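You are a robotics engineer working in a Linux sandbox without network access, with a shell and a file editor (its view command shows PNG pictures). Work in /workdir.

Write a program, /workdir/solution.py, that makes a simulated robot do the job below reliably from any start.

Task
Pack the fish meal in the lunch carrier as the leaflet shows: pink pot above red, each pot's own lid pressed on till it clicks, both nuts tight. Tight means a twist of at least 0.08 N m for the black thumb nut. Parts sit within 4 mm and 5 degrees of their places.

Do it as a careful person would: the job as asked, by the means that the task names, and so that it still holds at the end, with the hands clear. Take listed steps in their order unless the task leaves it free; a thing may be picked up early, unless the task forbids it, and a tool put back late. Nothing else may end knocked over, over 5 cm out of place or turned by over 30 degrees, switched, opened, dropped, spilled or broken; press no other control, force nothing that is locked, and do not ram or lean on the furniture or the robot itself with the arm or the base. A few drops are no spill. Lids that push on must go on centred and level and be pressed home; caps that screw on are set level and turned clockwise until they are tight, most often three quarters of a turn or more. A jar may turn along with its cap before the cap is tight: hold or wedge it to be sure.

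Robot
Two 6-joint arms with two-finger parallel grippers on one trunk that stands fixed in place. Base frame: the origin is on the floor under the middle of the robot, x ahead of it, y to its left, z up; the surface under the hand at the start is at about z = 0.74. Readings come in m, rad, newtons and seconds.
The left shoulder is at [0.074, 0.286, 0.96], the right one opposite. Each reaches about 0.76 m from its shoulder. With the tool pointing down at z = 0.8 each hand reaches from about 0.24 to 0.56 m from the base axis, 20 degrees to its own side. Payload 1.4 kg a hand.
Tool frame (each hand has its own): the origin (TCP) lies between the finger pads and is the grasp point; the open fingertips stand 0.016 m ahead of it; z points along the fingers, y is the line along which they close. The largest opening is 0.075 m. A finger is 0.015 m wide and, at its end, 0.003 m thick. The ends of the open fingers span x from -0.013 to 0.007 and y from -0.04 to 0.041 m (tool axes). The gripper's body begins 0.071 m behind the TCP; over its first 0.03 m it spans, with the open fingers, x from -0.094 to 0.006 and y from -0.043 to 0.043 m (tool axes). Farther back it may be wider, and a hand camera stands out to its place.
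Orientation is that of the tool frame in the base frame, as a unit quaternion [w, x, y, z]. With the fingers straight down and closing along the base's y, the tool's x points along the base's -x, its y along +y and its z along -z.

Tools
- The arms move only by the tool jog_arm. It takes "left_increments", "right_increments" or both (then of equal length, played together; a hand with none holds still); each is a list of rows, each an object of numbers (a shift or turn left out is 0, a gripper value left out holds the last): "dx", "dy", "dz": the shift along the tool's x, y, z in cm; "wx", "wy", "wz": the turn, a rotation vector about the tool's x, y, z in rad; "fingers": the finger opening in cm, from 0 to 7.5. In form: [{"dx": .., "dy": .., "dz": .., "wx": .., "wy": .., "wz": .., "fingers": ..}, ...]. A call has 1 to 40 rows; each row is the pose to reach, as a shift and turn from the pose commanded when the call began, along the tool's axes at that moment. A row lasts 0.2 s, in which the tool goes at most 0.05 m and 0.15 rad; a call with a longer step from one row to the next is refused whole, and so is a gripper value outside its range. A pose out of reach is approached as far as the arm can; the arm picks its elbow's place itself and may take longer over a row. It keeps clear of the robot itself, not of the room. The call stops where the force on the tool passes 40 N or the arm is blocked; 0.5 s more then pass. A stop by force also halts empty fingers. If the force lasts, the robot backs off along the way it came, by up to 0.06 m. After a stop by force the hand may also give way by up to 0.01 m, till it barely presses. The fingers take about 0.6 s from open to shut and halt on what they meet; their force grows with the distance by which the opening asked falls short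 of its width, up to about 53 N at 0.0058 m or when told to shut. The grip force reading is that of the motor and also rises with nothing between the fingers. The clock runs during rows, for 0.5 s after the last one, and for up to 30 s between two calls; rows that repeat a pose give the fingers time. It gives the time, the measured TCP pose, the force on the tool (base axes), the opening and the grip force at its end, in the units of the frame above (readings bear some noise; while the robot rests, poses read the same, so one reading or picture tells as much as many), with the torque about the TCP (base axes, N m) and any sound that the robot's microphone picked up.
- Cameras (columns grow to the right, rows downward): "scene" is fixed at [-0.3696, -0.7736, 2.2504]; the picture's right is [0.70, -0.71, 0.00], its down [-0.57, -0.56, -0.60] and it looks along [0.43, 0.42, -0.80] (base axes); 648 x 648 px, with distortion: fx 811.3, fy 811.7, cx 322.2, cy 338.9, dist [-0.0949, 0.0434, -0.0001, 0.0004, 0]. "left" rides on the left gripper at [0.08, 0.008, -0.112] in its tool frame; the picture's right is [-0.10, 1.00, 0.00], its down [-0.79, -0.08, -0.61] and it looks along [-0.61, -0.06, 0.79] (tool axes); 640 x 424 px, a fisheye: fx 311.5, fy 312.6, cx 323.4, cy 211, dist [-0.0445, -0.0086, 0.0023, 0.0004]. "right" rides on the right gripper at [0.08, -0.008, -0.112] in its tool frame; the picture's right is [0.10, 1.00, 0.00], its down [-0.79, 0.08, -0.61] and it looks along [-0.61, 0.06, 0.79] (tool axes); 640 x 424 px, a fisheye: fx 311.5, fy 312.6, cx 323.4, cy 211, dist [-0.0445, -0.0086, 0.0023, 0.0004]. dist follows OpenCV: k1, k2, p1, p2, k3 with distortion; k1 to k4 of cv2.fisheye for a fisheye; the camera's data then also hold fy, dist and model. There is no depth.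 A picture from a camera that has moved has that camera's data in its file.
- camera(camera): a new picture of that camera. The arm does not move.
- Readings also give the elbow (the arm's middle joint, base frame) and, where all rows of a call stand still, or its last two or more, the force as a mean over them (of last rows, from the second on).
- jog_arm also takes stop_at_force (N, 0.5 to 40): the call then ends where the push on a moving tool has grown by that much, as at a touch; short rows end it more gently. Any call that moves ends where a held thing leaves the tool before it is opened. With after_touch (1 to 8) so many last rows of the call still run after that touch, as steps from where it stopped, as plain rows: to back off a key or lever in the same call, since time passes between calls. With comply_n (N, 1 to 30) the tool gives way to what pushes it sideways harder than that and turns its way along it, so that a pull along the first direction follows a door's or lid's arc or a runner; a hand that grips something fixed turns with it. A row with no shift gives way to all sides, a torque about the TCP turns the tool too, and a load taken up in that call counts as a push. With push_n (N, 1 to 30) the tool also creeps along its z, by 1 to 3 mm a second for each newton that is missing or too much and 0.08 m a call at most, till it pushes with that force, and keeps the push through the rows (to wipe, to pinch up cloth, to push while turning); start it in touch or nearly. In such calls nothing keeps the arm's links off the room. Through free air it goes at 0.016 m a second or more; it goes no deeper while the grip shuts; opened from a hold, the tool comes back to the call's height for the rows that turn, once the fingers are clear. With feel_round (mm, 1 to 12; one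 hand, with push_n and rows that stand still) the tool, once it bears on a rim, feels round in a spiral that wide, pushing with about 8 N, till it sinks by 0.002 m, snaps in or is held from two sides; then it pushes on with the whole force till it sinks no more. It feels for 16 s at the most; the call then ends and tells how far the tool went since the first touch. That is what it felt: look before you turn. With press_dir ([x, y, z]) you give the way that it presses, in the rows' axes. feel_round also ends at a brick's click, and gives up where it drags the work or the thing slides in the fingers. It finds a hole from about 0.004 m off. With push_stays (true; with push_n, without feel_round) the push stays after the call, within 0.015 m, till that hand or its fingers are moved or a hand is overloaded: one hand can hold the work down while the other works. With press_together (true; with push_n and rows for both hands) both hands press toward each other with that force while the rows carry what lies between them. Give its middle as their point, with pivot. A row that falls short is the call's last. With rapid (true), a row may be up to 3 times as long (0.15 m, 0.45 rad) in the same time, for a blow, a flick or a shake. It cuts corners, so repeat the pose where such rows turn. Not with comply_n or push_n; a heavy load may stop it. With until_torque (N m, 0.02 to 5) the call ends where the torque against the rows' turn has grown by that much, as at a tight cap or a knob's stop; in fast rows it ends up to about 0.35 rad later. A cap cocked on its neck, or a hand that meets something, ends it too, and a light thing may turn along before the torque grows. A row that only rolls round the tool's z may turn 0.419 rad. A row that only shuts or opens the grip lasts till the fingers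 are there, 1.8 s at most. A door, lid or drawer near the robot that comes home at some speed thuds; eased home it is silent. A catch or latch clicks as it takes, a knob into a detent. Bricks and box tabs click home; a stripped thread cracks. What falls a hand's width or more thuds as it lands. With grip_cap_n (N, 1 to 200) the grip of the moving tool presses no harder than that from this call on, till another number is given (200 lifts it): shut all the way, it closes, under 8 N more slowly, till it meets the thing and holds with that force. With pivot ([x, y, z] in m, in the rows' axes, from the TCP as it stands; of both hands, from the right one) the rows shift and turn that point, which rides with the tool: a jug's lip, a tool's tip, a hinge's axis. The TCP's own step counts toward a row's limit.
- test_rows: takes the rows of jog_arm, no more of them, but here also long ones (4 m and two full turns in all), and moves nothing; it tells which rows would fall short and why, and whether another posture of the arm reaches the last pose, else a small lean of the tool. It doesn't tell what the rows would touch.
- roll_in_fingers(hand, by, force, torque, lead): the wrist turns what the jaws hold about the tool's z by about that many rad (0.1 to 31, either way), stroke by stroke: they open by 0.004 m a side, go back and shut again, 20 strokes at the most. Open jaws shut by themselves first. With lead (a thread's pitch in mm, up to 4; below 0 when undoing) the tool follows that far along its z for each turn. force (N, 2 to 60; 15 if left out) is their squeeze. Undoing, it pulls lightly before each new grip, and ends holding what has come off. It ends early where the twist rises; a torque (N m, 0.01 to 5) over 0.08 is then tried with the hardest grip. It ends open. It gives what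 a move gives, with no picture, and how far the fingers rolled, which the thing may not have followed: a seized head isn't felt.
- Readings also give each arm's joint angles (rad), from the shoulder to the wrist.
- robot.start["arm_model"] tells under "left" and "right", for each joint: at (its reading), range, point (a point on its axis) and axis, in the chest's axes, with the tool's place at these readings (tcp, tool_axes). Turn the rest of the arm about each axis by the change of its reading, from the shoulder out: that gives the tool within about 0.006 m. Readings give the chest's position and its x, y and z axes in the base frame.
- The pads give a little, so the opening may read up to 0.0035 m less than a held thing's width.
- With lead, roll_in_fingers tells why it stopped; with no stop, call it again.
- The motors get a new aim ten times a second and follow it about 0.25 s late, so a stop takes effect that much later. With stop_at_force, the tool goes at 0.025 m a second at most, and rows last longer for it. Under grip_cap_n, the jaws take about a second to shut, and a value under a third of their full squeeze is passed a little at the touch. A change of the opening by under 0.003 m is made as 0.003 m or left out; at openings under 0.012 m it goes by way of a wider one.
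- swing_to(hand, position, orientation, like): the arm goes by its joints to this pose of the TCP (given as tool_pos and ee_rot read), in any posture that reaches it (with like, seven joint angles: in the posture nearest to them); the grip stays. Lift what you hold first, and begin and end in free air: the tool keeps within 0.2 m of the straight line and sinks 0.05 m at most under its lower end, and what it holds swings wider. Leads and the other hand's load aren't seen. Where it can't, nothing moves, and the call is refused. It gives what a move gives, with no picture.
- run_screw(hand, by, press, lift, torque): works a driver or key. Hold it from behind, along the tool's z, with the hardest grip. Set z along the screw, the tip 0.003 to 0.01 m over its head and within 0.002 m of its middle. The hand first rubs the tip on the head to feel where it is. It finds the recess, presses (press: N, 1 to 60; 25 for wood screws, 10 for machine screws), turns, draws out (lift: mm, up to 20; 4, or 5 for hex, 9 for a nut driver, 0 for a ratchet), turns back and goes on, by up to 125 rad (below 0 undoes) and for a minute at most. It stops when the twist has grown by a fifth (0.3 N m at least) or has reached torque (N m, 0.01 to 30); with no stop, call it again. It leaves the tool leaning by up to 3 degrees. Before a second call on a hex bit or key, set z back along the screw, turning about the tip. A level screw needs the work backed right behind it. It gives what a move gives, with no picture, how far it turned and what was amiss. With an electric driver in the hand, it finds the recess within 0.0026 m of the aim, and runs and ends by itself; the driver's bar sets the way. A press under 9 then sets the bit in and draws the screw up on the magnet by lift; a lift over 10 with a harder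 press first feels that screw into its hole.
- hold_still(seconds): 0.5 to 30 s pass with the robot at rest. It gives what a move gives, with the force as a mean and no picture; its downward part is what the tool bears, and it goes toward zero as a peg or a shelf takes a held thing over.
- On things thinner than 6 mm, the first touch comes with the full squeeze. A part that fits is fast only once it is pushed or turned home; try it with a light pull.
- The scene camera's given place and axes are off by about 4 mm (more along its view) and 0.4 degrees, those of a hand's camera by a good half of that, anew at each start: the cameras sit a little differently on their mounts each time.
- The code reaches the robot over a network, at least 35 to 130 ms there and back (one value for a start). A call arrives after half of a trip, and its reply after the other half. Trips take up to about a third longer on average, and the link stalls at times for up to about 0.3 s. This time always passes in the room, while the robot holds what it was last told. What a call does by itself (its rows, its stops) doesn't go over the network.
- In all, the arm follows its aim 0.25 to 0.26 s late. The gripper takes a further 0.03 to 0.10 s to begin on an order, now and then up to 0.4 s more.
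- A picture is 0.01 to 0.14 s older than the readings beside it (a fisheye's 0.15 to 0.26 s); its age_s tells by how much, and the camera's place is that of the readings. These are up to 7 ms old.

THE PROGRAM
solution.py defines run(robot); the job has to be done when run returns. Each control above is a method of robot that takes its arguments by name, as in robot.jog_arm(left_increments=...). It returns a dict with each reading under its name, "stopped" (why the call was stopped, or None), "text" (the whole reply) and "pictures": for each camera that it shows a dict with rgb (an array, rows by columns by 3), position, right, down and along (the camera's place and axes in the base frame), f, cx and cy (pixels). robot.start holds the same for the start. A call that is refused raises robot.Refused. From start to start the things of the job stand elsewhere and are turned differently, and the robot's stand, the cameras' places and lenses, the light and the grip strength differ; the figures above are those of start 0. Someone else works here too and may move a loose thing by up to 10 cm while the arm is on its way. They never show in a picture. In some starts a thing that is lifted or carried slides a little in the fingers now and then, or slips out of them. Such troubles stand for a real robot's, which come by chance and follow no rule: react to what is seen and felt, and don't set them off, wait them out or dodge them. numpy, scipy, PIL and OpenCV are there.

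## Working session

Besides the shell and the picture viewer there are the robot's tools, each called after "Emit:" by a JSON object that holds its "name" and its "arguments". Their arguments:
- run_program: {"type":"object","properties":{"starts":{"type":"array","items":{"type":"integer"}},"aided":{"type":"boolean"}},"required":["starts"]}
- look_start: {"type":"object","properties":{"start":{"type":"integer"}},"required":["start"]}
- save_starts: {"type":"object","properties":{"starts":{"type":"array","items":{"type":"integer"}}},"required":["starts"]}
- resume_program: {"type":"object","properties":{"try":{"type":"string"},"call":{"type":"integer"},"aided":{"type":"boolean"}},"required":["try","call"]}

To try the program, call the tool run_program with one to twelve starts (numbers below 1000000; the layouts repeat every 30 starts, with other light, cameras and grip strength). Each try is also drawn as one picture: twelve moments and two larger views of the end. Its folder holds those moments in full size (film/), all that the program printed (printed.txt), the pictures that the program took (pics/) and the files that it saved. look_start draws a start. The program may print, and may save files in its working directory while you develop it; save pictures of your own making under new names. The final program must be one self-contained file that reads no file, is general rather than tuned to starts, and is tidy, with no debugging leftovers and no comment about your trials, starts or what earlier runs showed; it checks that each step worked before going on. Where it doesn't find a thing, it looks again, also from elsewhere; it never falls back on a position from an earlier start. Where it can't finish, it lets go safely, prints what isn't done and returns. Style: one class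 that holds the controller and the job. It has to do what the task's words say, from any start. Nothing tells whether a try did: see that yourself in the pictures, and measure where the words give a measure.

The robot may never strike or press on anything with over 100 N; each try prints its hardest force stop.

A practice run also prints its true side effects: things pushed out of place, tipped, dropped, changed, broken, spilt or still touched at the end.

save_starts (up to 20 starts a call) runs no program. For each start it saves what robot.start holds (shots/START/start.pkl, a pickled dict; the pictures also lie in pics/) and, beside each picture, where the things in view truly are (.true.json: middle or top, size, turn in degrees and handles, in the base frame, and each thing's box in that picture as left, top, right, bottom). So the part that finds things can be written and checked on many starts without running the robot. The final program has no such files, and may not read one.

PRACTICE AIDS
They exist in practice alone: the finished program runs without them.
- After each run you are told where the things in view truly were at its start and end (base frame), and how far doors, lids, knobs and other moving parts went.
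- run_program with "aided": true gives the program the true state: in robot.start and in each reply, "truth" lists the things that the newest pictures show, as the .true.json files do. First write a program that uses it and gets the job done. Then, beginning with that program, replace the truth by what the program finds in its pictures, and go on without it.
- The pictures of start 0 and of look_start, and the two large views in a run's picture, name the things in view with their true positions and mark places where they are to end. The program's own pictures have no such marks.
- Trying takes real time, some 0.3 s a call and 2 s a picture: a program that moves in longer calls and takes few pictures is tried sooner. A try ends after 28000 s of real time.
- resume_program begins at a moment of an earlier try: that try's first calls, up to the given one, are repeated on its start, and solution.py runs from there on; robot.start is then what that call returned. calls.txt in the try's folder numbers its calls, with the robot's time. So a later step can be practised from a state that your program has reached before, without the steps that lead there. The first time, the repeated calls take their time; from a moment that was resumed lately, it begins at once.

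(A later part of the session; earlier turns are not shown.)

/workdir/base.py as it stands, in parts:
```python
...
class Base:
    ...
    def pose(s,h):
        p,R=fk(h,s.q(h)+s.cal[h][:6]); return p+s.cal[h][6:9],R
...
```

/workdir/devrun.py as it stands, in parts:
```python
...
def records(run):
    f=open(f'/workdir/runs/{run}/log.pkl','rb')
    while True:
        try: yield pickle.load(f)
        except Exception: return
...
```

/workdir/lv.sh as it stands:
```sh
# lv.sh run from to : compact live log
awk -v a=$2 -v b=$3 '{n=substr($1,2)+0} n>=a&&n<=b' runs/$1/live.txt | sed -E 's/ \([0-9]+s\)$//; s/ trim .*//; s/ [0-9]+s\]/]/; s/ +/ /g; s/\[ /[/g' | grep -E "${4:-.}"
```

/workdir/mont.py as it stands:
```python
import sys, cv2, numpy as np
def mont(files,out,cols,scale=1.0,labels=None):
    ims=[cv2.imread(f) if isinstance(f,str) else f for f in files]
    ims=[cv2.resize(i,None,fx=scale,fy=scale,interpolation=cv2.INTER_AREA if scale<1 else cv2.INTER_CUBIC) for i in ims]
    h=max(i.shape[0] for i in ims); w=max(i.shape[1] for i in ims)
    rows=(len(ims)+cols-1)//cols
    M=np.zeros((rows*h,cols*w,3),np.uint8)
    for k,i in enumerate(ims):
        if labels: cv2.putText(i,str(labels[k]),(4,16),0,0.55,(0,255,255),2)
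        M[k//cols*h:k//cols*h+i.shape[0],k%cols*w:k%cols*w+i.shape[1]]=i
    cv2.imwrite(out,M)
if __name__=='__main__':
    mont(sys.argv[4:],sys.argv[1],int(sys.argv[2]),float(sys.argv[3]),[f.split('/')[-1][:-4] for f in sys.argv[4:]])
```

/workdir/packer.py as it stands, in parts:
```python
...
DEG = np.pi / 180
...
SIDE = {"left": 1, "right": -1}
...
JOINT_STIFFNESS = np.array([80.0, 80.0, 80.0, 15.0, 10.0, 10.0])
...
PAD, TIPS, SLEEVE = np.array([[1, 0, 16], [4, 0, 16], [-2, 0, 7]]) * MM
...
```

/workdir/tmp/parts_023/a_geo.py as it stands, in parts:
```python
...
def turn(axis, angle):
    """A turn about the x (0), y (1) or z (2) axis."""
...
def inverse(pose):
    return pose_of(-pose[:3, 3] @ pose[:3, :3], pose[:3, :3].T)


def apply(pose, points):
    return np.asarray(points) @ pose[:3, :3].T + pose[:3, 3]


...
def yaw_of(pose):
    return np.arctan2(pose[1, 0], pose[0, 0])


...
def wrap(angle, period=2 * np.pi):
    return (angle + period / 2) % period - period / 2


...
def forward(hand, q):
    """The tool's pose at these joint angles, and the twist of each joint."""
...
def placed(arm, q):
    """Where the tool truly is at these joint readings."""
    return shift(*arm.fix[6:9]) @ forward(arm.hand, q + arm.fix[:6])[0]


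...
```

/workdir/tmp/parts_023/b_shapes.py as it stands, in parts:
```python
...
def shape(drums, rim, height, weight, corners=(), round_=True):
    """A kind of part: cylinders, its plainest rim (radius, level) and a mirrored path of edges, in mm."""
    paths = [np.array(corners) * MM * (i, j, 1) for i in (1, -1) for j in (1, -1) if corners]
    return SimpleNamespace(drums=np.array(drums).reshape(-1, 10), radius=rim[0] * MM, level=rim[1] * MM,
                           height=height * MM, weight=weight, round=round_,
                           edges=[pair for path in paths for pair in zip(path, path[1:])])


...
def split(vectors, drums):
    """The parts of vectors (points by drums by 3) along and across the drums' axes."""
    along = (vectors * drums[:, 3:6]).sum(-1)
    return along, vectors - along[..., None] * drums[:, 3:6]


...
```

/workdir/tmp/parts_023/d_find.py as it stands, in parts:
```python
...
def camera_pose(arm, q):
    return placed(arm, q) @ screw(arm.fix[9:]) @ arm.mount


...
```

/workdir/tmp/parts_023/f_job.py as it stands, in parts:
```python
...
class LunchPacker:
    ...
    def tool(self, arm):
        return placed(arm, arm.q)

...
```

```bash
cd /workdir && sh lv.sh 023_start16 2040 3004 'STEP|plan|Trying|\*' | cut -c1-200; sh lv.sh 023_start16 2480 2760 | cut -c1-220 | head -120
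```

```text
[2046] STEP 20 fit_part nut black real 3598
[2047] * test_rows None ['right hand would fall short: row 13, 24 (row 13: joint 6 at its end (1 is at the shoulder); short by 0.015 m and 3.299 rad; another posture of the arm reaches the last pose)'
[2048] * test_rows None ['right hand would fall short: row 13, 24 (row 13: joint 6 at its end (1 is at the shoulder); short by 0.015 m and 3.281 rad; another posture of the arm reaches the last pose)'
[2049] * test_rows None ['right hand would fall short: row 13, 22 (row 13: joint 6 at its end (1 is at the shoulder); short by 0.015 m and 3.316 rad; another posture of the arm reaches the last pose)'
[2050] * test_rows None ['right hand would fall short: row 13, 22 (row 13: joint 6 at its end (1 is at the shoulder); short by 0.015 m and 3.299 rad; another posture of the arm reaches the last pose)'
[2051] * test_rows None ['right hand would fall short: row 11, 12, 13, 14, 15, 16, 17, 18, 19, 20, 21, 22 (row 11: joint 6 at its end (1 is at the shoulder); short by 0.017 m and 3.194 rad; another po
[2052] * test_rows None ['right hand would fall short: row 11, 21 (row 11: joint 6 at its end (1 is at the shoulder); short by 0.018 m and 3.299 rad; another posture of the arm reaches the last pose)'
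[2053] * test_rows None ['right hand would fall short: row 13, 23 (row 13: joint 6 at its end (1 is at the shoulder); short by 0.015 m and 3.334 rad; another posture of the arm reaches the last pose)'
[2054] * test_rows None ['right hand would fall short: row 13, 22 (row 13: joint 6 at its end (1 is at the shoulder); short by 0.016 m and 3.351 rad; another posture of the arm reaches the last pose)'
[2055] * test_rows None ['right hand would fall short: row 13, 22 (row 13: joint 6 at its end (1 is at the shoulder); short by 0.016 m and 3.334 rad; another posture of the arm reaches the last pose)'
[2056] * test_rows None ['right hand would fall short: row 13, 24 (row 13: joint 6 at its end (1 is at the shoulder); short by 0.016 m and 3.281 rad; another posture of the arm reaches the last pose)'
[2057] * test_rows None ['right hand would fall short: row 11, 21 (row 11: joint 6 at its end (1 is at the shoulder); short by 0.018 m and 3.299 rad; another posture of the arm reaches the last pose)'
[2058] * test_rows None ['right hand would fall short: row 13, 20 (row 13: joint 6 at its end (1 is at the shoulder); short by 0.016 m and 3.456 rad; another posture of the arm reaches the last pose)'
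[2059] * test_rows None ['right hand would fall short: row 13, 23 (row 13: joint 6 at its end (1 is at the shoulder); short by 0.016 m and 3.334 rad; another posture of the arm reaches the last pose)'
[2060] * test_rows None ['right hand would fall short: row 13, 18 (row 13: joint 6 at its end (1 is at the shoulder); short by 0.017 m and 3.456 rad; another posture of the arm reaches the last pose)'
[2061] * test_rows None ['right hand would fall short: row 11, 21 (row 11: joint 6 at its end (1 is at the shoulder); short by 0.018 m and 3.281 rad; another posture of the arm reaches the last pose)'
[2062] * test_rows None ['right hand would fall short: row 13, 21 (row 13: joint 6 at its end (1 is at the shoulder); short by 0.016 m and 3.368 rad; another posture of the arm reaches the last pose)'
[2063] * test_rows None ['right hand would fall short: row 13, 20 (row 13: joint 6 at its end (1 is at the shoulder); short by 0.016 m and 3.438 rad; another posture of the arm reaches the last pose)'
[2064] * test_rows None ['right hand would fall short: row 13, 18 (row 13: joint 6 at its end (1 is at the shoulder); short by 0.017 m and 3.491 rad; another posture of the arm reaches the last pose)'
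[2065] * test_rows None ['right hand would fall short: row 13, 23 (row 13: joint 6 at its end (1 is at the shoulder); short by 0.016 m and 3.316 rad; another posture of the arm reaches the last pose)'
[2066] * test_rows None ['right hand would fall short: row 13, 23 (row 13: joint 6 at its end (1 is at the shoulder); short by 0.015 m and 3.316 rad; another posture of the arm reaches the last pose)'
[2067] * test_rows None ['right hand would fall short: row 13, 21 (row 13: joint 6 at its end (1 is at the shoulder); short by 0.016 m and 3.386 rad; another posture of the arm reaches the last pose)'
[2068] * test_rows None ['right hand would fall short: row 13, 20 (row 13: joint 6 at its end (1 is at the shoulder); short by 0.016 m and 3.473 rad; another posture of the arm reaches the last pose)'
[2069] * test_rows None ['right hand would fall short: row 11, 12, 13, 14, 15, 16, 17, 18, 19, 20, 21, 22 (row 11: joint 6 at its end (1 is at the shoulder); short by 0.018 m and 3.176 rad; another po
[2070] * test_rows None ['right hand would fall short: row 13, 23 (row 13: joint 6 at its end (1 is at the shoulder); short by 0.015 m and 3.299 rad; another posture of the arm reaches the last pose)'
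[2071] * test_rows None ['right hand would fall short: row 11, 21 (row 11: joint 6 at its end (1 is at the shoulder); short by 0.019 m and 3.299 rad; another posture of the arm reaches the last pose)'
[2071] plan black nut right [257. -392.] None
[2072] * test_rows None ['right hand would fall short: row 13, 26 (row 13: joint 6 at its end (1 is at the shoulder); short by 0.016 m and 3.281 rad; another posture of the arm reaches the last pose)'
[2073] * test_rows None ['right hand would fall short: row 13, 26 (row 13: joint 6 at its end (1 is at the shoulder); short by 0.015 m and 3.281 rad; another posture of the arm reaches the last pose)'
[2074] * test_rows None ['right hand would fall short: row 13, 26 (row 13: joint 6 at its end (1 is at the shoulder); short by 0.015 m and 3.299 rad; another posture of the arm reaches the last pose)'
[2075] * test_rows None ['right hand would fall short: row 13, 27 (row 13: joint 6 at its end (1 is at the shoulder); short by 0.015 m and 3.281 rad; another posture of the arm reaches the last pose)'
[2076] * test_rows None ['right hand would fall short: row 11, 12, 13, 14, 15, 16, 17, 18, 19, 20, 21, 22, 23, 24, 25 (row 11: joint 6 at its end (1 is at the shoulder); short by 0.018 m and 3.176 rad
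[2077] * test_rows None ['right hand would fall short: row 13, 27 (row 13: joint 6 at its end (1 is at the shoulder); short by 0.015 m and 3.299 rad; another posture of the arm reaches the last pose)'
[2078] * test_rows None ['right hand would fall short: row 13, 26 (row 13: joint 6 at its end (1 is at the shoulder); short by 0.016 m and 3.264 rad; another posture of the arm reaches the last pose)'
[2079] * test_rows None ['right hand would fall short: row 13, 26 (row 13: joint 6 at its end (1 is at the shoulder); short by 0.015 m and 3.299 rad; another posture of the arm reaches the last pose)'
[2080] * test_rows None ['right hand would fall short: row 11, 12, 13, 14, 15, 16, 17, 18, 19, 20, 21, 22, 23, 24, 25 (row 11: joint 6 at its end (1 is at the shoulder); short by 0.017 m and 3.194 rad
[2081] * test_rows None ['right hand would fall short: row 13, 18 (row 13: joint 6 at its end (1 is at the shoulder); short by 0.019 m and 3.56 rad; another posture of the arm reaches the last pose)']
[2082] * test_rows None ['right hand would fall short: row 13, 18 (row 13: joint 6 at its end (1 is at the shoulder); short by 0.018 m and 3.526 rad; another posture of the arm reaches the last pose)'
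[2083] * test_rows None ['right hand would fall short: row 13, 25 (row 13: joint 6 at its end (1 is at the shoulder); short by 0.016 m and 3.299 rad; another posture of the arm reaches the last pose)'
[2084] plan black nut right [257. -392.] FETCH cost 6.1 pitch -15 hd 70 -> -10
[2085] * test_rows None ['right hand would fall short: row 13, 26 (row 13: joint 6 at its end (1 is at the shoulder); short by 0.016 m and 3.281 rad; another posture of the arm reaches the last pose)'
[2086] * test_rows None ['right hand would fall short: row 13, 26 (row 13: joint 6 at its end (1 is at the shoulder); short by 0.015 m and 3.281 rad; another posture of the arm reaches the last pose)'
[2087] * test_rows None ['right hand would fall short: row 13, 26 (row 13: joint 6 at its end (1 is at the shoulder); short by 0.015 m and 3.299 rad; another posture of the arm reaches the last pose)'
[2088] * test_rows None ['right hand would fall short: row 13, 27 (row 13: joint 6 at its end (1 is at the shoulder); short by 0.015 m and 3.281 rad; another posture of the arm reaches the last pose)'
[2089] * test_rows None ['right hand would fall short: row 11, 12, 13, 14, 15, 16, 17, 18, 19, 20, 21, 22, 23, 24, 25 (row 11: joint 6 at its end (1 is at the shoulder); short by 0.018 m and 3.176 rad
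[2090] * test_rows None ['right hand would fall short: row 13, 27 (row 13: joint 6 at its end (1 is at the shoulder); short by 0.015 m and 3.299 rad; another posture of the arm reaches the last pose)'
[2091] * test_rows None ['right hand would fall short: row 13, 26 (row 13: joint 6 at its end (1 is at the shoulder); short by 0.016 m and 3.264 rad; another posture of the arm reaches the last pose)'
[2092] * test_rows None ['right hand would fall short: row 13, 26 (row 13: joint 6 at its end (1 is at the shoulder); short by 0.015 m and 3.299 rad; another posture of the arm reaches the last pose)'
[2093] * test_rows None ['right hand would fall short: row 11, 12, 13, 14, 15, 16, 17, 18, 19, 20, 21, 22, 23, 24, 25 (row 11: joint 6 at its end (1 is at the shoulder); short by 0.017 m and 3.194 rad
[2094] * test_rows None ['right hand would fall short: row 13, 18 (row 13: joint 6 at its end (1 is at the shoulder); short by 0.019 m and 3.56 rad; another posture of the arm reaches the last pose)']
[2095] * test_rows None ['right hand would fall short: row 13, 18 (row 13: joint 6 at its end (1 is at the shoulder); short by 0.018 m and 3.526 rad; another posture of the arm reaches the last pose)'
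[2096] * test_rows None ['right hand would fall short: row 13, 25 (row 13: joint 6 at its end (1 is at the shoulder); short by 0.016 m and 3.299 rad; another posture of the arm reaches the last pose)'
[2097] plan black nut right [257. -392.] FETCH cost 6.1 pitch -15 hd 70 -> -10
[2129] plan black nut right [300. -392.] cost 2.4 pitch 33 hd -90 -> 114
[2227] STEP 21 tighten_nut black nut real 3965
[2453] STEP 22 fit_part nut black real 4718
[2456] plan black nut right [366. -355.] cost 0.8 pitch 21 hd -10 -> 92
[2546] * jog_arm None ['heard: thud']
[2553] Trying again: the black nut is not where it was
[2597] plan black nut right [390. -54.] cost 1.6 pitch 27 hd 82 -> 92
[2601] Trying again: the black nut is not where it was
[2623] plan black nut right [541. -274.] cost 2.3 pitch 27 hd 0 -> 92
[2692] Trying again: the black nut is not where it was
[2736] plan black nut right [392. -51.] cost 2.5 pitch 39 hd 104 -> 84
[2984] STEP 23 tighten_nut black nut real 5756
[3004] Trying again: the fingers missed the nut
[2480] home 1 calls [-0.9 0.2 -0.3] [-0.2 0.2 0.1]
[2481] steer 1 calls True [-1.2 1.1 0.6] [-0.1 0.1 0.3] F [-0.1 0.1 0.9]
[2483] home 2 calls [0.1 -0. -0.4] [-0. 0.1 -0.1]
[2485] look r #603 frame sup 0.34 moved [-0. -0.8 1.7] -0.1 z 742.7 tilt 0.9 | held 0.55 [-0.6 0. 1.1] [0.2 0.2 -0.1] tilt 0.2 miss [0.3 2.7 13.4] side 2.7 || T [2.2 2.8 3.2] tilt 0 rel [-0.1 3.3 -5.5] htilt 1
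[2489] home 4 calls [0.1 0.3 -0.8] [-0.1 0.2 -0.1]
[2490] steer 1 calls True [0.5 0.3 -0.2] [-0.1 0. -0.2] F [-0.4 0.4 -0.6]
[2492] home 2 calls [0.4 0.2 0.7] [0.2 -0. 0.2]
[2494] look r #605 frame sup 0.35 moved [0.7 0.3 -0.8] -0.1 z 741.9 tilt 0.6 | held 0.54 [-0.3 0.1 0.4] [-0.1 0. 0.1] tilt 0.2 miss [0.2 -0.1 13.9] side 0.2 || T [2.6 3.3 2.4] tilt 0 rel [-0.5 3.7 -5.6] htilt 1
[2500] steer 6 calls True [0.4 0.1 3.6] [0.1 -0.1 -0.1] F [0. 0.6 0.1]
[2504] steer 4 calls False [0.9 0.5 13.5] [0.4 -0.5 -0. ] F [0.4 0.4 4.6]
[2506] look r #607 frame sup 0.33 moved [-0.5 0.3 -1. ] 0.5 z 740.9 tilt 0.9 | held 0.54 [0.7 -0. -1. ] [-0. 0.1 0. ] tilt 0.6 miss [0.4 -2.1 6.1] side 2.2 || T [2.5 4.2 1.4] tilt 0 rel [-0.5 1.5 -3.3] htilt 1
[2510] steer 4 calls True [-0.2 -0.3 2.7] [-0.1 0.2 -0. ] F [-3. -2. -1.9]
[2512] look r #609 frame sup 0.33 moved [-1.2 0.4 0.9] 0.0 z 741.8 tilt 0.7 | held 0.50 [-0.4 -0.2 0.5] [0.5 -0.3 -0.2] tilt 0.4 miss [1.9 -0.7 24.1] side 2.0 || T [0.9 4.8 2.3] tilt 0 rel [0.6 2.2 -4.9] htilt 1
[2515] home 3 calls [-0.2 -0.3 0.9] [-0.2 0.1 -0.1]
[2516] steer 1 calls True [-0.7 0.1 1. ] [-0.2 0.1 -0.1] F [1.6 -0.2 1.3]
[2517] home 1 calls [-0.4 -0. 0.8] [-0.1 0. -0.1]
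[2519] look r #611 frame sup 0.32 moved [0.5 0.8 0.4] -0.1 z 742.2 tilt 0.6 | held 0.49 [-0.1 0.2 0.4] [-0.6 0.2 0.2] tilt 0.7 miss [-0.9 1.2 21.6] side 1.5 || T [1.4 4.8 2.7] tilt 0 rel [-0.3 3.2 -5. ] htilt 1
[2520] steer 1 calls True [-0.3 -0. -2.3] [-0.4 0.7 -0. ] F [0.8 0.8 0.9]
[2522] home 2 calls [-0.3 0. -0.7] [0.2 -0.2 0. ]
[2524] look r #613 frame sup 0.33 moved [0.7 -1.6 1. ] -0.1 z 743.1 tilt 0.7 | held 0.52 [0.3 0. -0.3] [-0. 0.4 0. ] tilt 0.2 miss [-1. 0.9 14.5] side 1.4 || T [2.2 3.5 3.6] tilt 0 rel [-0.4 3.1 -6. ] htilt 1
[2525] steer 1 calls True [0.2 0.6 0.6] [-0.1 -0.2 -0. ] F [-0.2 0.4 -0.1]
[2526] home 1 calls [-0.1 0.3 0.5] [-0.2 -0.3 -0. ]
[2528] look r #615 frame sup 0.34 moved [1. -0.4 -0.8] -0.0 z 742.3 tilt 0.5 | held 0.54 [-0.2 -0. 0.4] [0.1 0. -0. ] tilt 0.4 miss [-0.2 1.4 14.1] side 1.4 || T [2.8 2.9 2.8] tilt 0 rel [-0.1 3.3 -5.4] htilt 1
[2529] steer 1 calls True [-0.3 -0.6 -0.7] [0.1 -0.3 -0.2] F [-0.3 0.4 -0.4]
[2530] home 1 calls [-0.2 -0.6 -0.5] [0.1 -0.4 0.3]
[2532] look r #617 frame sup 0.34 moved [-0.4 0.3 -0.3] -0.3 z 742.0 tilt 0.6 | held 0.48 [-0.2 0. 0.4] [0. -0. -0.] tilt 0.5 miss [0.1 -0.5 12.6] side 0.5 || T [2.7 3.3 2.5] tilt 0 rel [-0.9 3.2 -6. ] htilt 1
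[2538] steer 6 calls True [0.4 0.2 3.4] [-0. 0. -0.] F [-1.2 0.3 0.2]
[2542] steer 4 calls False [0.2 0.4 12.9] [0.2 -0.3 -0.1] F [-1.4 0.4 4.9]
[2544] look r #619 frame sup 0.34 moved [-0.7 -0.9 -0.2] 0.3 z 741.8 tilt 0.8 | held 0.53 [0.5 -0.1 -0.9] [-0. -0.1 0. ] tilt 0.5 miss [0.2 -0.8 4.5] side 0.8 || T [2.4 2.9 2.3] tilt 0 rel [-0. 3.7 -4.8] htilt 1
[2546] * jog_arm None ['heard: thud']
[2551] steer 5 calls True [0. -0.1 -2.5] [-0.2 0.1 0.2] F [-2.7 -1.1 -1.8]
[2553] look r #621 black nut sup 0.11 moved [8.4 3.9 -1.3] 0.0 z 926.7 tilt 4.3 || T [87.9 -116. 15.2] tilt 0
[2553] Trying again: the black nut is not where it was
[2597] plan black nut right [390. -54.] cost 1.6 pitch 27 hd 82 -> 92
[2601] look r #639 black nut sup 0.11 moved [2.2 4.9 -0.9] 0.0 z 919.0 tilt 2.6 || T [81.4 -114. 7.5] tilt 0
[2601] Trying again: the black nut is not where it was
[2623] plan black nut right [541. -274.] cost 2.3 pitch 27 hd 0 -> 92
[2626] look r #649 black nut sup 0.29 moved [1.6 -0.3 0.9] -0.0 z 735.7 tilt 1.9 || T [4.4 1.1 -7.8] tilt 180
[2628] home 2 calls [-0.5 1.2 0.5] [0.1 0.1 0.2]
[2629] look r #650 black nut sup 0.29 moved [-2.1 0.3 2.4] -0.0 z 738.1 tilt 1.0 || T [2.2 1.4 -5.4] tilt 180
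[2632] steer 3 calls True [0.9 0.9 1.4] [-0.2 -0.2 0. ] F [-2.1 0.2 0.9]
[2637] home 5 calls [1.1 -0.2 1.3] [0.1 -0.2 0.1]
[2638] look r #651 black nut sup 0.27 moved [-3. -0.1 2.5] -0.0 z 740.6 tilt 2.1 || T [-1.2 1.3 -2.9] tilt 180
[2639] grip 25.0 force 18.6
[2641] look r #652 - sup 0.31 | held 0.31 [0.5 -0.1 -0.5] [0.3 1.2 0.1] tilt 1.0
[2644] look r #653 frame sup 0.33 moved [-0.7 0.2 0.2] -0.0 z 742.3 tilt 0.6 | held 0.31 [-0.9 0.2 1.4] [0.2 -1.3 -0.1] tilt 0.9 miss [0.4 -0.5 21.6] side 0.7 || T [1.4 4.7 2.8] tilt 0 rel [0.9 -4.8 -4. ] htilt 178
[2645] steer 1 calls True [-0. -1.1 -2.8] [-0. 0.4 -0.4] F [0.7 0.5 1.4]
[2648] home 3 calls [-0.2 -0.3 -2.3] [-0.2 0.1 0. ]
[2650] look r #655 frame sup 0.34 moved [-0.2 -0.5 0.2] 0.2 z 742.5 tilt 0.6 | held 0.31 [-1.2 0.2 3. ] [0.1 1.7 -0. ] tilt 1.9 miss [-0.5 2.1 16.2] side 2.1 || T [1.1 4.3 3. ] tilt 0 rel [1.1 -1.7 -6.4] htilt 177
[2651] home 1 calls [0.1 -0.4 -1.2] [-0.6 0. 0.2]
[2652] steer 1 calls True [-0.2 -0.3 -1.2] [-0.7 0.1 0.3] F [1.2 1.1 -0.6]
[2653] home 1 calls [-0.3 -0.1 -1.4] [-0.3 -0.1 0.2]
[2655] look r #657 frame sup 0.35 moved [1.3 -0.5 -1.1] -0.3 z 741.4 tilt 0.6 | held 0.33 [-0.2 0.3 0.8] [-0.1 0. 0. ] tilt 0.4 miss [-1.6 0.7 15. ] side 1.8 || T [2.4 3.9 1.9] tilt 0 rel [0.8 -1.2 -5.5] htilt 178
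[2656] home 1 calls [-0.2 0.3 -0.4] [-0.2 -0.1 0.4]
[2657] steer 1 calls True [-0.5 0.3 -0.8] [-0.2 -0.1 0.4] F [-0.8 0.5 -0.2]
[2658] home 1 calls [-0.2 -0.3 -0.5] [0. 0.2 0. ]
[2660] look r #659 frame sup 0.34 moved [-0.1 0.4 -0.7] 0.0 z 740.7 tilt 0.7 | held 0.28 [-0.3 0.1 0.5] [-0.3 0.5 0.1] tilt 0.7 miss [-0.4 -0.9 12.7] side 1.0 || T [2.4 4.6 1.2] tilt 0 rel [0.1 -1.5 -5.6] htilt 179
[2661] steer 1 calls True [-1. 0.2 -1.7] [-0.2 0.3 0.2] F [-0.6 0.2 -1.2]
[2665] home 4 calls [0.7 -0. -0.4] [0.2 -0.2 0. ]
[2667] look r #661 frame sup 0.34 moved [-0.1 0.2 0.5] 0.1 z 741.3 tilt 0.5 | held 0.31 [0.1 0.1 -0. ] [0. -0.2 -0. ] tilt 0.4 miss [1.2 -0.1 12.1] side 1.2 || T [2. 4.7 1.8] tilt 0 rel [0.5 -1.8 -6.2] htilt 179
[2668] steer 1 calls True [0.9 0.1 -0.6] [0.3 -0.2 -0.1] F [-0.4 -0.1 -0.2]
[2669] home 1 calls [0.2 0. -0.3] [0.2 -0. -0.1]
[2671] look r #663 frame sup 0.34 moved [-0.7 -0. -0. ] -0.1 z 741.2 tilt 0.7 | held 0.35 [-0.1 0.1 0.1] [-0.1 -0.2 0. ] tilt 0.4 miss [0.3 0.2 12.8] side 0.3 || T [1.7 4.8 1.7] tilt 0 rel [0.8 -1.6 -5.6] htilt 179
[2677] steer 6 calls True [0. -0.6 3.8] [-0.1 0.1 -0.1] F [1.2 0.6 0.6]
[2681] steer 4 calls True [0. -0.6 5. ] [0. -0.1 -0. ] F [0.3 -0.1 0.5]
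[2683] look r #665 frame sup 0.33 moved [1. -0.2 0.5] 0.4 z 741.8 tilt 0.7 | held 0.30 [-0.7 -0.2 1.1] [0.5 -0.7 -0.2] tilt 1.0 miss [-1. 0.3 -5.3] side 1.1 || T [2.6 4.6 2.3] tilt 0 rel [-0.1 -0.2 -7.6] htilt 178
[2690] steer 5 calls True [-0.2 0.4 -0.9] [0.1 -0. -0.2] F [-1.2 -0.3 -0.9]
[2692] look r #667 black nut sup 0.12 moved [6.1 0.9 -1.1] 0.8 z 916.0 tilt 1.1 || T [8.3 5.9 5.5] tilt 180
[2692] Trying again: the black nut is not where it was
[2736] plan black nut right [392. -51.] cost 2.5 pitch 39 hd 104 -> 84
[2740] look r #685 black nut sup 0.27 moved [0.1 -7.9 -5.7] -1.5 z 913.9 tilt 3.7 || T [4.1 -3.6 3.4] tilt 180
[2742] home 2 calls [-0.8 0.3 -1.6] [-0.1 0.3 0.1]
[2744] look r #687 black nut sup 0.25 moved [0. 1.3 -3.8] -0.4 z 910.1 tilt 6.0 || T [4.3 -2.6 -0.5] tilt 180
[2748] steer 4 calls True [0. -0.2 3.4] [0.2 -0.3 0.1] F [0.4 -0.2 -0.1]
[2752] home 4 calls [-0.2 -0.1 -0.3] [-0.2 0. 0. ]
[2754] look r #689 black nut sup 0.28 moved [-1.1 1.8 -0.5] 0.3 z 909.6 tilt 6.9 || T [3.2 -0.9 -1. ] tilt 180
[2755] grip 24.3 force 18.4
[2757] look r #691 - sup 0.25 | held 0.25 [0.5 -0.7 -0.7] [0.1 -1. -0. ] tilt 8.0
[2760] steer 3 calls True [-0.4 -0.1 -7.1] [-0.3 0.1 0.1] F [-0.2 -0.4 -0.8]
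```

```bash
cd /workdir && cat > t52.py <<'E'
"""held round thing vs seat base: my error at the last looks of each insertion"""
from rp import *
import sys
kind=sys.argv[1]
TN={'nut':'black thumb nut'}
for run in sorted(glob.glob('runs/%s_*'%sys.argv[2])):
    run=run[5:]; G={}
    for r in records(run):
        if r['kind']=='step': k=r['k']
        if r['kind']=='look' and len(r['shots'])==2:
            st=pickle.loads(r['after']); arm=st['arms'][r['hand']]; H=arm.held
            if not H or H.kind!=kind: continue
            T=[t for sh in r['shots'] for t in sh[5]]
            hs=[t for t in T if kind in t['name'] and (H.colour or '') in t['name']]; f=[t for t in T if t['name']=='carrier frame']
            if not(hs and f): continue
            mid=apply(H.pose,[0,0,H.shape.height/2]); h=min(hs,key=lambda t:np.linalg.norm(t['centre']-mid)); f=f[0]
            F=st['stack'][0]; fy=f['yaw']*DEG; loc=apply(inverse(F.pose),mid)
            if abs(wrap(yaw_of(F.pose)-fy))>2: fy+=np.pi
            tr=(np.array(h['centre'])-f['centre'])@turn(2,fy)[:3,:3]+(0,0,.0935)
            e=F.pose[:3,:3]@(loc-tr); tool=placed(arm,arm.q); hd=np.cross(tool[:3,1],UP)
            other=[a for a in st['arms'].values() if a is not arm][0]; eye=camera_pose(other,other.q)[:3,3]-mid
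            ang=wrap(np.arctan2(eye[1],eye[0])-np.arctan2(hd[1],hd[0]))/DEG
            G.setdefault(k,[]).append([e@hd*1e3,e@np.cross(UP,hd)*1e3,e[2]*1e3,ang,mid[0]*1e3])
    for k,E in G.items():
        E=np.array(E); print(run,k,len(E),'x %.0f obs %.0f'%(E[0,4],E[0,3]),'first',E[0,:3],'mean',E[1:8,:3].mean(0))
E
python3 t52.py nut 023
```

```text
023_start14 20 5 x 390 obs 29 first [-0.17 -0.63  0.94] mean [0.3  0.3  0.71]
023_start14 22 8 x 303 obs 5 first [ 1.34  1.2  -0.88] mean [-0.33  0.96  0.82]
023_start15 20 8 x 290 obs 11 first [0.33 0.38 0.11] mean [1.19 0.32 0.26]
023_start15 22 8 x 388 obs 137 first [ 0.38 -0.29  0.05] mean [ 0.44 -0.64  0.22]
023_start16 20 11 x 313 obs 1 first [ 1.24  0.43 -1.34] mean [ 1.76  0.81 -1.31]
023_start16 22 49 x 391 obs 26 first [ 1.36 -0.2  -2.3 ] mean [ 3.18  0.66 -4.31]
023_start17 20 7 x 292 obs 9 first [ 0.83 -0.12  0.25] mean [0.53 0.12 0.33]
023_start17 22 7 x 385 obs 30 first [-1.82  0.48 -0.17] mean [-1.41  0.7  -0.19]
023_start18 20 7 x 297 obs 0 first [-1.63  0.86  1.26] mean [0.1  0.73 0.08]
023_start18 22 7 x 392 obs 25 first [ 0.86 -1.31 -1.06] mean [ 0.1  -0.45 -1.21]
023_start19 20 7 x 292 obs 0 first [-1.16  0.33  0.93] mean [-0.25  0.74  0.81]
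023_start19 22 7 x 389 obs 28 first [ 1.79  0.33 -1.87] mean [-0.26  0.78 -1.02]
023_start31 20 5 x 391 obs 126 first [-0.8  -1.28  0.37] mean [-0.57 -1.09 -0.56]
023_start31 22 6 x 299 obs 1 first [ 1.45 -0.33  0.49] mean [ 1.45 -0.33  0.18]
023_start35 20 5 x 300 obs 20 first [-0.13 -0.3   1.1 ] mean [ 1.32 -0.14  0.81]
023_start35 22 5 x 395 obs 128 first [-0.14 -0.55  0.31] mean [ 0.42 -1.51 -0.34]
023_start62 20 26 x 297 obs 20 first [ 0.14 -0.56  0.22] mean [ 1.76  0.86 -0.13]
023_start62 22 8 x 387 obs 30 first [ 0.38 -0.21  0.13] mean [ 0.75 -0.01 -0.67]
023_start69 20 7 x 297 obs 8 first [ 1.89 -0.77  1.41] mean [0.61 0.05 0.38]
023_start69 22 5 x 387 obs 30 first [ 0.5  -0.28  0.88] mean [ 0.08 -0.2  -0.04]
```

```bash
cd /workdir && sh lv.sh 023_start15 270 330 | cut -c1-200; sh lv.sh 023_start16 2453 2480 | cut -c1-220; sh lv.sh 023_start16 40 100 'STEP|plan|look|grip' | cut -c1-200
```

```text
[271] steer 5 calls True [-0.5 -0.9 -4.4] [-0.1 0. -0.2] F [1.1 -0.1 -0.6]
[273] look l #63 cup tier sup 0.40 moved [-0.8 -0.9 -0.1] 0.4 z 796.5 tilt 0.7 || T [-8. 0.7 2.5] tilt 0
[273] STEP 5 fit_part pot yellow real 536
[276] plan yellow pot right [733. -229.] cost 1.5 pitch 45 hd -10 -> 44
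[279] look r #65 yellow pot sup 0.54 moved [7.9 -1.2 3.2] -0.0 z 740.6 tilt 0.2 || T [0.6 2.5 0.6] tilt 0
[285] home 6 calls [0.9 1.4 0. ] [0.1 -0.1 0.4]
[286] look r #66 yellow pot sup 0.45 moved [8.2 3.5 -3. ] 0.0 z 737.6 tilt 0.4 || T [8.9 6. -2.4] tilt 0
[288] Trying again: a pose is out of reach
[292] plan yellow pot right [749. -227.] cost 2.5 pitch 51 hd 30 -> 44
[295] look r #67 yellow pot sup 0.54 moved [-5.4 -2.8 2.8] 0.0 z 740.4 tilt 0.2 || T [3.4 3.1 0.4] tilt 0
[297] home 2 calls [-0.3 -0. -0.5] [-0.2 0.5 0. ]
[298] look r #68 yellow pot sup 0.48 moved [-2.9 -1. 1.3] 0.0 z 741.7 tilt 0.2 || T [0.5 2.2 1.7] tilt 0
[302] steer 4 calls True [0.4 -0.4 5.2] [0.1 -0.6 0.1] F [-2.2 0.3 0.6]
[306] home 4 calls [-0.8 -0.5 -0.9] [0. 0. 0.1]
[307] look r #69 yellow pot sup 0.49 moved [0.6 1.7 -1.9] -0.0 z 739.7 tilt 0.4 || T [1.2 4. -0.3] tilt 0
[308] grip 46.6 force 12.2
[310] look r #70 - sup 0.53 | held 0.53 [-0.8 -1.4 -1. ] [0.2 2.1 0.3] tilt 3.9
[313] look r #71 cup tier sup 0.39 moved [2.5 7.5 2.1] -1.7 z 797.6 tilt 0.7 | held 0.49 [1. -0.2 -1.4] [0.2 -0.1 -0.4] tilt 0.9 miss [-3.9 -8.2 55.9] side 9.1 || T [-5.7 6.1 3.5] tilt 0 rel [0.7 0.5 
[315] home 2 calls [0.6 -0.5 -1.3] [-0.4 -0. -0.2]
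[319] steer 4 calls True [0.1 -0.4 0.1] [0.3 0. -0.2] F [0.6 0.6 0.7]
[320] home 1 calls [0.1 -0.2 0.1] [0.2 -0. -0. ]
[322] look r #73 cup tier sup 0.41 moved [1.4 -1.2 -0.5] -0.0 z 797.2 tilt 0.8 | held 0.55 [0.2 0.4 -0.1] [-0.4 0. 0.5] tilt 0.8 miss [-0.9 1.9 19.2] side 2.1 || T [-5. 4.1 3.2] tilt 0 rel [-0.1 1.4 1
[323] home 1 calls [-0.6 -0.1 -0.9] [0. 0.3 0.2]
[324] steer 1 calls True [-0.2 0.5 0.4] [-0. 0.1 0.1] F [-0.8 0.1 1.8]
[325] home 1 calls [-0.2 0.4 0.4] [0. 0.1 0. ]
[327] look r #75 cup tier sup 0.42 moved [0.9 -0.9 -0.1] -0.0 z 796.9 tilt 0.8 | held 0.62 [0.1 0.2 -0.2] [-0.1 0.1 0.1] tilt 0.2 miss [-0.9 1.1 14.9] side 1.4 || T [-4.5 3.3 2.9] tilt 0 rel [-0.2 1.9
[328] steer 1 calls True [-0.6 1.3 -0.2] [-0.1 0.4 -0.2] F [0. 1.2 0.1]
[329] home 1 calls [-0. -0.5 -0.7] [-0.1 -0.2 0.1]
[2453] steer 4 calls True [-0.2 -0.7 -4.7] [-0.1 0.2 -0.1] F [-0.6 1.1 0.1]
[2453] STEP 22 fit_part nut black real 4718
[2456] plan black nut right [366. -355.] cost 0.8 pitch 21 hd -10 -> 92
[2459] look r #595 black nut sup 0.37 moved [0.9 -1.6 -0.3] 0.0 z 743.3 tilt 3.3 || T [2.1 -1.7 -0.2] tilt 0
[2460] home 1 calls [0.7 -0.5 1.7] [0.1 -0.3 0. ]
[2461] look r #596 black nut sup 0.31 moved [0.1 0.5 -0.2] -0.1 z 743.1 tilt 3.4 || T [2.1 -1.4 -0.4] tilt 0
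[2465] steer 4 calls True [0.4 0.2 1.7] [-0. -0. 0.1] F [-0.3 -0.8 0.4]
[2466] home 1 calls [0.4 0.2 1.8] [0.1 -0. 0.1]
[2467] look r #597 black nut sup 0.23 moved [1.8 1.7 -0.7] -0.0 z 742.5 tilt 2.9 || T [3.9 0.3 -1.1] tilt 0
[2468] grip 25.0 force 16.1
[2470] look r #598 - sup 0.44 | held 0.44 [-0.1 -1.2 0.9] [-0.1 -0.7 0.1] tilt 2.7
[2473] look r #599 frame sup 0.34 moved [-3.1 5.4 1.3] 0.1 z 741.3 tilt 0.7 | held 0.55 [-0.7 -0.4 0.9] [1.7 -1.2 -0.6] tilt 1.9 miss [1.5 -6.1 28.7] side 6.3 || T [1.3 4.9 1.8] tilt 0 rel [0.9 1. -2.8] htilt 3
[2475] home 2 calls [0.1 0.2 1.1] [-0.2 -0. -0. ]
[2476] steer 1 calls True [-0.2 0.4 1. ] [-0.2 0. -0. ] F [2.8 1.6 0.2]
[2477] home 1 calls [-0.2 -1.2 -1.3] [-0.4 0.3 -0.2]
[2479] look r #601 frame sup 0.33 moved [0.8 -0.8 -0.2] -0.2 z 741.0 tilt 0.9 | held 0.52 [-0.7 0.1 1.2] [-0. -0.2 -0. ] tilt 0.4 miss [-1.6 0.7 19.1] side 1.8 || T [2.3 4. 1.5] tilt 0 rel [0.2 1.8 -3.5] htilt 1
[2480] home 1 calls [-0.9 0.2 -0.3] [-0.2 0.2 0.1]
[42] STEP 2 stand_frame real 203
[43] plan frame left [417. 42.] FETCH cost 0.0 pitch 26 hd -34 -> -47
[44] plan frame right [417. 42.] FETCH cost 0.0 pitch 26 hd 41 -> 28
[49] look l #17 frame sup 0.41 moved [-2.3 -0.2 -1.1] -0.4 z 738.0 tilt 0.4 || T [-1.1 2.3 -1.5] tilt 0
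[53] look l #18 frame sup 0.31 moved [-1.1 -1.5 0.2] 1.0 z 738.2 tilt 0.8 || T [-2.3 1.5 -1.3] tilt 0
[65] look l #19 frame sup 0.41 moved [3.5 -1.1 1.9] -1.0 z 740.1 tilt 0.5 || T [1.2 -0.1 0.6] tilt 0
[66] grip 5.4 force 50.5
[68] look l #20 - sup 0.44 | held 0.44 [-14.2 2.3 12.1] [0.4 -5.7 2.4] tilt 3.8
[70] look l #21 - sup 0.28 | held 0.28 [-12.7 2.6 8.7] [1.5 -4.1 2.4] tilt 3.1
[89] look l #22 frame sup 0.30 moved [-1.2 2.7 -2.7] -1.8 z 737.3 tilt 0.4 || T [-6.8 -7. -2.2] tilt 0
[91] STEP 3 fit_part rice tier real 283
[94] plan rice tier left [455. 418.] cost 0.2 pitch 22 hd -26 -> -28
[97] look l #23 rice tier sup 0.41 moved [-0.1 1.1 1.8] -0.3 z 745.0 tilt 0.3 || T [-0.2 3.8 1. ] tilt 0
[100] look l #24 rice tier sup 0.38 moved [0.1 0.4 -0. ] 0.0 z 745.0 tilt 0.7 || T [-0.4 4.1 1. ] tilt 0
```

```bash
cd /workdir && cat > t53.py <<'E'
"""per tightening: release measure and back-referenced measure"""
import sys,glob
from dv import *
from devrun import records
for run in sorted(glob.glob('runs/%s_*'%sys.argv[1])):
    run=run[5:]; R=list(records(run)); S=[r for r in R if r['kind']=='step']; C=[r for r in R if r['kind']=='call']
    for s,e in zip(S,S[1:]):
        if 'tighten' not in s['name']: continue
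        cs=[r for r in C if s['n']<r['n']<=e['n']+1]; strokes=[]; cur=None; hand=None; dry=[]
        for r,nx in zip(cs,cs[1:]):
            if r['control']=='swing_to' and strokes: break
            if r['control']!='jog_arm': continue
            (key,k),=[(x,v) for x,v in r['args'].items() if x.endswith('increments')]; h=key.split('_')[0]
            q,_,aim,trim,load,width=r['arms'][h]; sent=nx['arms'][h][1]; lag=(q-sent)[5]*10*SIDE[h]
            hd=np.arctan2(-aim[0,1],aim[1,1]); tw=forward(h,q)[1]; dz=-(tw@(sent-q))[5]
            J=tw; tau=JOINT_STIFFNESS*(sent-q); W=np.linalg.solve(J.T,tau); p=apply(forward(h,q)[0],PAD); tz=-(W[3:]-np.cross(p,W[:3]))[2]
            if 'fingers' in k[1]:
                if k[1]['fingers']==0: cur=dict(f=[],t=[],b=None,open=None,hd=[hd]); strokes.append(cur); hand=h
                elif cur and cur['open'] is None: cur['open']=lag; cur['to']=tz
            elif cur and k[0]>1:
                if cur['open'] is None: cur['f'].append(lag); cur['hd'].append(hd); cur['t'].append(tz)
                elif cur['b'] is None: cur['b']=lag
        strokes=[t for t in strokes if t['f'] and t['open'] is not None]
        if len(strokes)<8: continue
        rel=np.array([t['f'][-1]-t['open'] for t in strokes]); rz=np.array([t['t'][-1]-t['to'] for t in strokes]); turns=np.cumsum([abs(wrap(t['hd'][0]-t['hd'][-1]))/2/np.pi for t in strokes])
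        free=turns<5.3; i=np.flatnonzero(turns>5.6)[:9]
        print(run[4:],hand[0],'J6 free %.2f sd %.2f max %.2f | tz %.2f sd %.2f |'%(rel[free].mean(),rel[free].std(),rel[free].max(),rz[free].mean(),rz[free].std()),' '.join('%.1f:%.0f,%.0f'%(turns[j],100*rel[j],100*rz[j]) for j in i))
E
python3 t53.py 023; python3 t53.py 022
```

```text
start14 l J6 free 0.01 sd 0.02 max 0.06 | tz 0.15 sd 0.23 | 5.7:4,47 5.8:-8,-6 6.0:1,-11 6.1:20,24 6.2:19,21 6.2:11,14
start14 l J6 free 0.02 sd 0.04 max 0.09 | tz 0.08 sd 0.16 | 5.8:1,4 6.0:12,23 6.1:21,34
start15 l J6 free 0.01 sd 0.04 max 0.13 | tz 0.08 sd 0.14 | 5.8:-0,-0 6.0:16,14 6.1:21,20 6.2:19,24
start15 l J6 free 0.02 sd 0.03 max 0.10 | tz 0.07 sd 0.20 | 5.7:7,24 5.8:6,11 6.0:21,46 6.1:16,11 6.2:18,21
start16 l J6 free 0.04 sd 0.04 max 0.10 | tz 0.15 sd 0.19 | 5.7:5,13 6.0:1,-0 6.2:5,13 6.5:-1,-13 6.7:11,12 6.7:4,6 6.8:12,19
start17 l J6 free 0.04 sd 0.04 max 0.12 | tz 0.12 sd 0.11 | 5.7:-0,-8 6.0:6,31 6.1:18,19 6.3:3,-0 6.4:6,7 6.6:10,11 6.7:15,17
start17 l J6 free 0.03 sd 0.03 max 0.09 | tz 0.09 sd 0.19 | 5.7:7,-1 5.8:-2,5 6.0:8,12 6.2:0,-19 6.3:-1,25 6.5:-0,-13 6.7:6,-2 6.8:11,15 7.0:-1,-7
start18 l J6 free 0.04 sd 0.02 max 0.09 | tz 0.05 sd 0.03 | 5.6:0,-0 5.8:1,1 6.0:18,18 6.1:21,20 6.2:9,7
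start18 l J6 free 0.04 sd 0.03 max 0.11 | tz 0.06 sd 0.07 | 5.7:-2,3 5.8:8,9 6.0:5,6 6.1:31,30 6.2:25,24 6.2:27,26
start19 l J6 free 0.03 sd 0.04 max 0.09 | tz 0.09 sd 0.08 | 5.6:-2,16 5.8:9,26 6.0:-1,-2 6.1:18,20 6.2:7,5
start19 l J6 free 0.03 sd 0.03 max 0.12 | tz 0.08 sd 0.17 | 5.7:0,2 5.8:6,-12 6.0:14,26 6.1:24,21 6.2:10,10
start31 l J6 free 0.03 sd 0.02 max 0.07 | tz 0.04 sd 0.04 | 5.7:2,5 5.8:3,7 6.0:19,27 6.1:18,45 6.2:11,21
start31 l J6 free 0.01 sd 0.04 max 0.09 | tz 0.11 sd 0.11 | 5.7:0,1 6.0:20,43 6.1:17,23 6.2:4,12
start35 l J6 free 0.02 sd 0.03 max 0.09 | tz 0.13 sd 0.14 | 5.7:-0,9 6.0:14,17 6.1:13,9 6.2:22,17
start35 l J6 free 0.02 sd 0.02 max 0.05 | tz 0.07 sd 0.13 | 5.7:1,21 5.8:3,4 6.0:16,3 6.1:16,19 6.2:6,1 6.4:29,34 6.5:20,22 6.6:11,13
start62 l J6 free 0.03 sd 0.04 max 0.12 | tz 0.09 sd 0.11 | 5.7:-0,10 6.0:7,24 6.1:19,17 6.2:16,17 6.3:13,17
start62 l J6 free 0.03 sd 0.03 max 0.09 | tz 0.16 sd 0.22 | 5.7:4,0 5.8:1,25 6.0:-1,-13 6.1:17,13 6.2:11,12 6.2:14,11
start69 l J6 free 0.02 sd 0.04 max 0.13 | tz 0.07 sd 0.14 | 5.8:1,-6 6.1:18,26 6.2:16,22 6.5:7,9
start69 l J6 free 0.01 sd 0.03 max 0.08 | tz 0.07 sd 0.11 | 5.6:3,-0 5.8:-1,-4 6.0:-1,-3 6.1:3,1 6.2:7,12 6.3:9,14
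start10 l J6 free 0.02 sd 0.03 max 0.09 | tz 0.06 sd 0.07 | 5.7:-1,-5 6.0:3,6 6.1:13,24 6.2:14,20
start10 l J6 free 0.02 sd 0.03 max 0.08 | tz 0.07 sd 0.19 | 5.6:7,13 5.8:7,24 6.0:12,-2 6.1:0,-0 6.3:16,8
start11 l J6 free 0.02 sd 0.03 max 0.10 | tz 0.04 sd 0.05 | 5.6:3,8 5.8:7,13 6.0:2,6 6.1:11,9 6.2:11,10 6.3:9,7
start11 r J6 free 0.03 sd 0.03 max 0.12 | tz 0.03 sd 0.04 | 5.7:0,1 6.0:1,5 6.1:9,13 6.3:6,6 6.4:11,9
start4 l J6 free 0.02 sd 0.04 max 0.11 | tz 0.07 sd 0.09 | 5.7:1,30 6.0:13,27 6.1:14,15 6.2:9,13
start4 l J6 free 0.01 sd 0.03 max 0.08 | tz 0.20 sd 0.22 | 5.7:-0,6 5.8:4,73 6.0:7,-31 6.1:7,8 6.2:4,13
start5 l J6 free 0.01 sd 0.03 max 0.08 | tz 0.04 sd 0.07 | 5.7:2,-1 6.0:5,15 6.1:19,21 6.2:12,6 6.2:9,3
start6 l J6 free 0.03 sd 0.03 max 0.10 | tz 0.05 sd 0.05 | 5.6:-3,-4 5.8:7,6 6.0:10,11 6.2:13,17 6.4:22,28
start6 l J6 free 0.02 sd 0.02 max 0.09 | tz 0.08 sd 0.11 | 5.7:1,3 5.8:0,-13 6.0:0,1 6.1:1,4 6.2:2,15
start7 l J6 free 0.03 sd 0.04 max 0.09 | tz 0.09 sd 0.09 | 5.7:6,16 6.0:25,25 6.1:18,19 6.2:24,32
start7 l J6 free 0.02 sd 0.02 max 0.07 | tz 0.07 sd 0.13 | 5.7:3,-2 5.8:2,10 6.0:5,37 6.1:15,14 6.2:11,18 6.2:16,14
start8 l J6 free 0.03 sd 0.03 max 0.08 | tz 0.12 sd 0.13 | 5.7:0,5 6.0:6,6 6.1:7,7 6.2:12,14
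start8 l J6 free 0.03 sd 0.03 max 0.14 | tz 0.19 sd 0.23 | 5.7:6,6 5.8:-1,5 6.0:20,25 6.1:17,12 6.2:4,7
```

```bash
cd /workdir && cat > t54.py <<'E'
"""true nut yaw relative to frame through each tightening"""
import sys,glob
from dv import *
from devrun import records
for run in sorted(glob.glob('runs/%s_*'%sys.argv[1])):
    run=run[5:]; R=list(records(run)); S=[r for r in R if r['kind']=='step']; L=[r for r in R if r['kind']=='shot']
    for s,e in zip(S,S[1:]):
        if 'tighten' not in s['name']: continue
        nut=pickle.loads(s['state'])['stack'][-1]; seq=[]; fy=[]
        f0=None; side=None
        for r in L:
            if r['n']<s['n']-2: continue
            T=r['shot'][5]; f=[t for t in T if t['name']=='carrier frame']; n=[t for t in T if 'nut' in t['name'] and t['centre'][2]>.9]
            if not(f and n): continue
            f=f[0]; ax=np.array([np.cos(f['yaw']*DEG),np.sin(f['yaw']*DEG),0])
            if side is None: side=np.sign((nut.pose[:3,3]-f['centre'])@ax)
            n=[t for t in n if np.linalg.norm(np.array(t['centre'])-f['centre']-side*.072*ax-(0,0,.087))<.012]
            if not n: continue
            v=(n[0]['yaw']-f['yaw'],n[0]['centre'][2],r['n']<=e['n'],f['yaw'])
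            if not seq or seq[-1][0]!=v[0]: seq.append(v)
        y0=seq[0][0]; print(run[4:],'frame %.0f>%.0f'%(seq[0][3],[v for v in seq if v[2]][-1][3]),' '.join('%s%.0f'%('' if v[2] else '*',wrap((y0-v[0])*DEG)/DEG) for v in [v for v in seq if v[2]][-12:]+[v for v in seq if not v[2]][:2]))
E
python3 t54.py 023; python3 t54.py 022
```

```text
start14 frame 131>129 -6 174 -6 173 -7 173 -8 116 175 -67 -7 14 *15 *14
start14 frame 128>128 0 -46 -91 -137 178 133 89 -10 0 1
start15 frame -47>-48 0 -89 -175 101 14 -137 133 43 -47 0
start15 frame -48>-42 -178 4 -174 9 -169 12 -166 13 -166 16 -163 3
start16 frame 124>123 0 -83 -171 99 10 -80 -171 99 8 13 14
start16 frame 123>123 0
start17 frame -45>-48 0 -89 -179 92 0 -89 -180 90 -1 15 *14 *15
start17 frame -51>-76 15 14 15 14 15 14 15 14 15 14 15 14
start18 frame -45>-44 0 -137 86 -49 174 40 -97 131 -5 -136 12 13 *12 *13
start18 frame -45>-43 -8 170 -10 170 -10 170 -8 172 -8 173 -6 15
start19 frame -47>-48 0 -136 87 -49 174 39 -95 131 -5 -141 -9 -2 *-1 *-2
start19 frame -48>-44 -179 3 -176 3 -177 4 -176 5 -175 7 -174 0
start31 frame 134>132 5 -172 9 -171 9 -172 8 -172 9 -172 -1 0 *-1 *0
start31 frame 131>131 0 -89 -178 95 10 -80 -170 100 1
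start35 frame 133>131 0 -90 -180 91 2 -87 -174 101 0 *1 *0
start35 frame 131>129 -5 174 -8 172 -7 174 -8 172 -8 172 -9 0
start62 frame 134>129 0 -87 -175 93 4 -87 -177 93 3 15 14 *15 *14
start62 frame 129>125 -1 179 -1 179 -1 179 -1 60 179 -2 13 14
start69 frame 135>131 0 -46 -93 -138 177 130 85 8 14
start69 frame 128>122 0 -137 86 -50 175 39 -96 128 -8 -144 16
start10 frame -47>-49 0 -88 -176 93 2 -88 -178 93 0 *1 *0
start10 frame -52>-51 0 -136 88 -47 178 42 -94 132 -4 -138 0
start11 frame -49>-50 0 -137 89 -47 179 44 -88 136 3 -132 14 *15 *14
start11 frame -50>-51 0 -1 -2 -3 -2 -3 0
start4 frame 135>132 0 -89 -175 97 7 -83 -173 95 4 13 *12 *13
start4 frame 131>128 3 -177 2 -178 3 -177 2 -178 0 -179 -1 0
start5 frame 134>131 0 -94 172 80 -12 -102 168 77 -14 14
start6 frame 137>135 0 -136 90 -47 177 42 -93 131 -5 -140 -6 0 *-1 *0
start6 frame 129>133 -4 176 -4 175 -4 177 -3 178 -3 178 -3 1
start7 frame -45>-48 0 -87 -176 95 4 -85 -177 94 -1 *0 *-1
start7 frame -48>-46 -2 178 -2 179 -1 178 -1 179 -1 -180 -1 14
start8 frame -46>-47 0 -88 -175 99 10 -81 -170 100 0 *1 *0
start8 frame -47>-42 177 -3 178 -2 179 -1 67 -178 -33 31 -148 16
```

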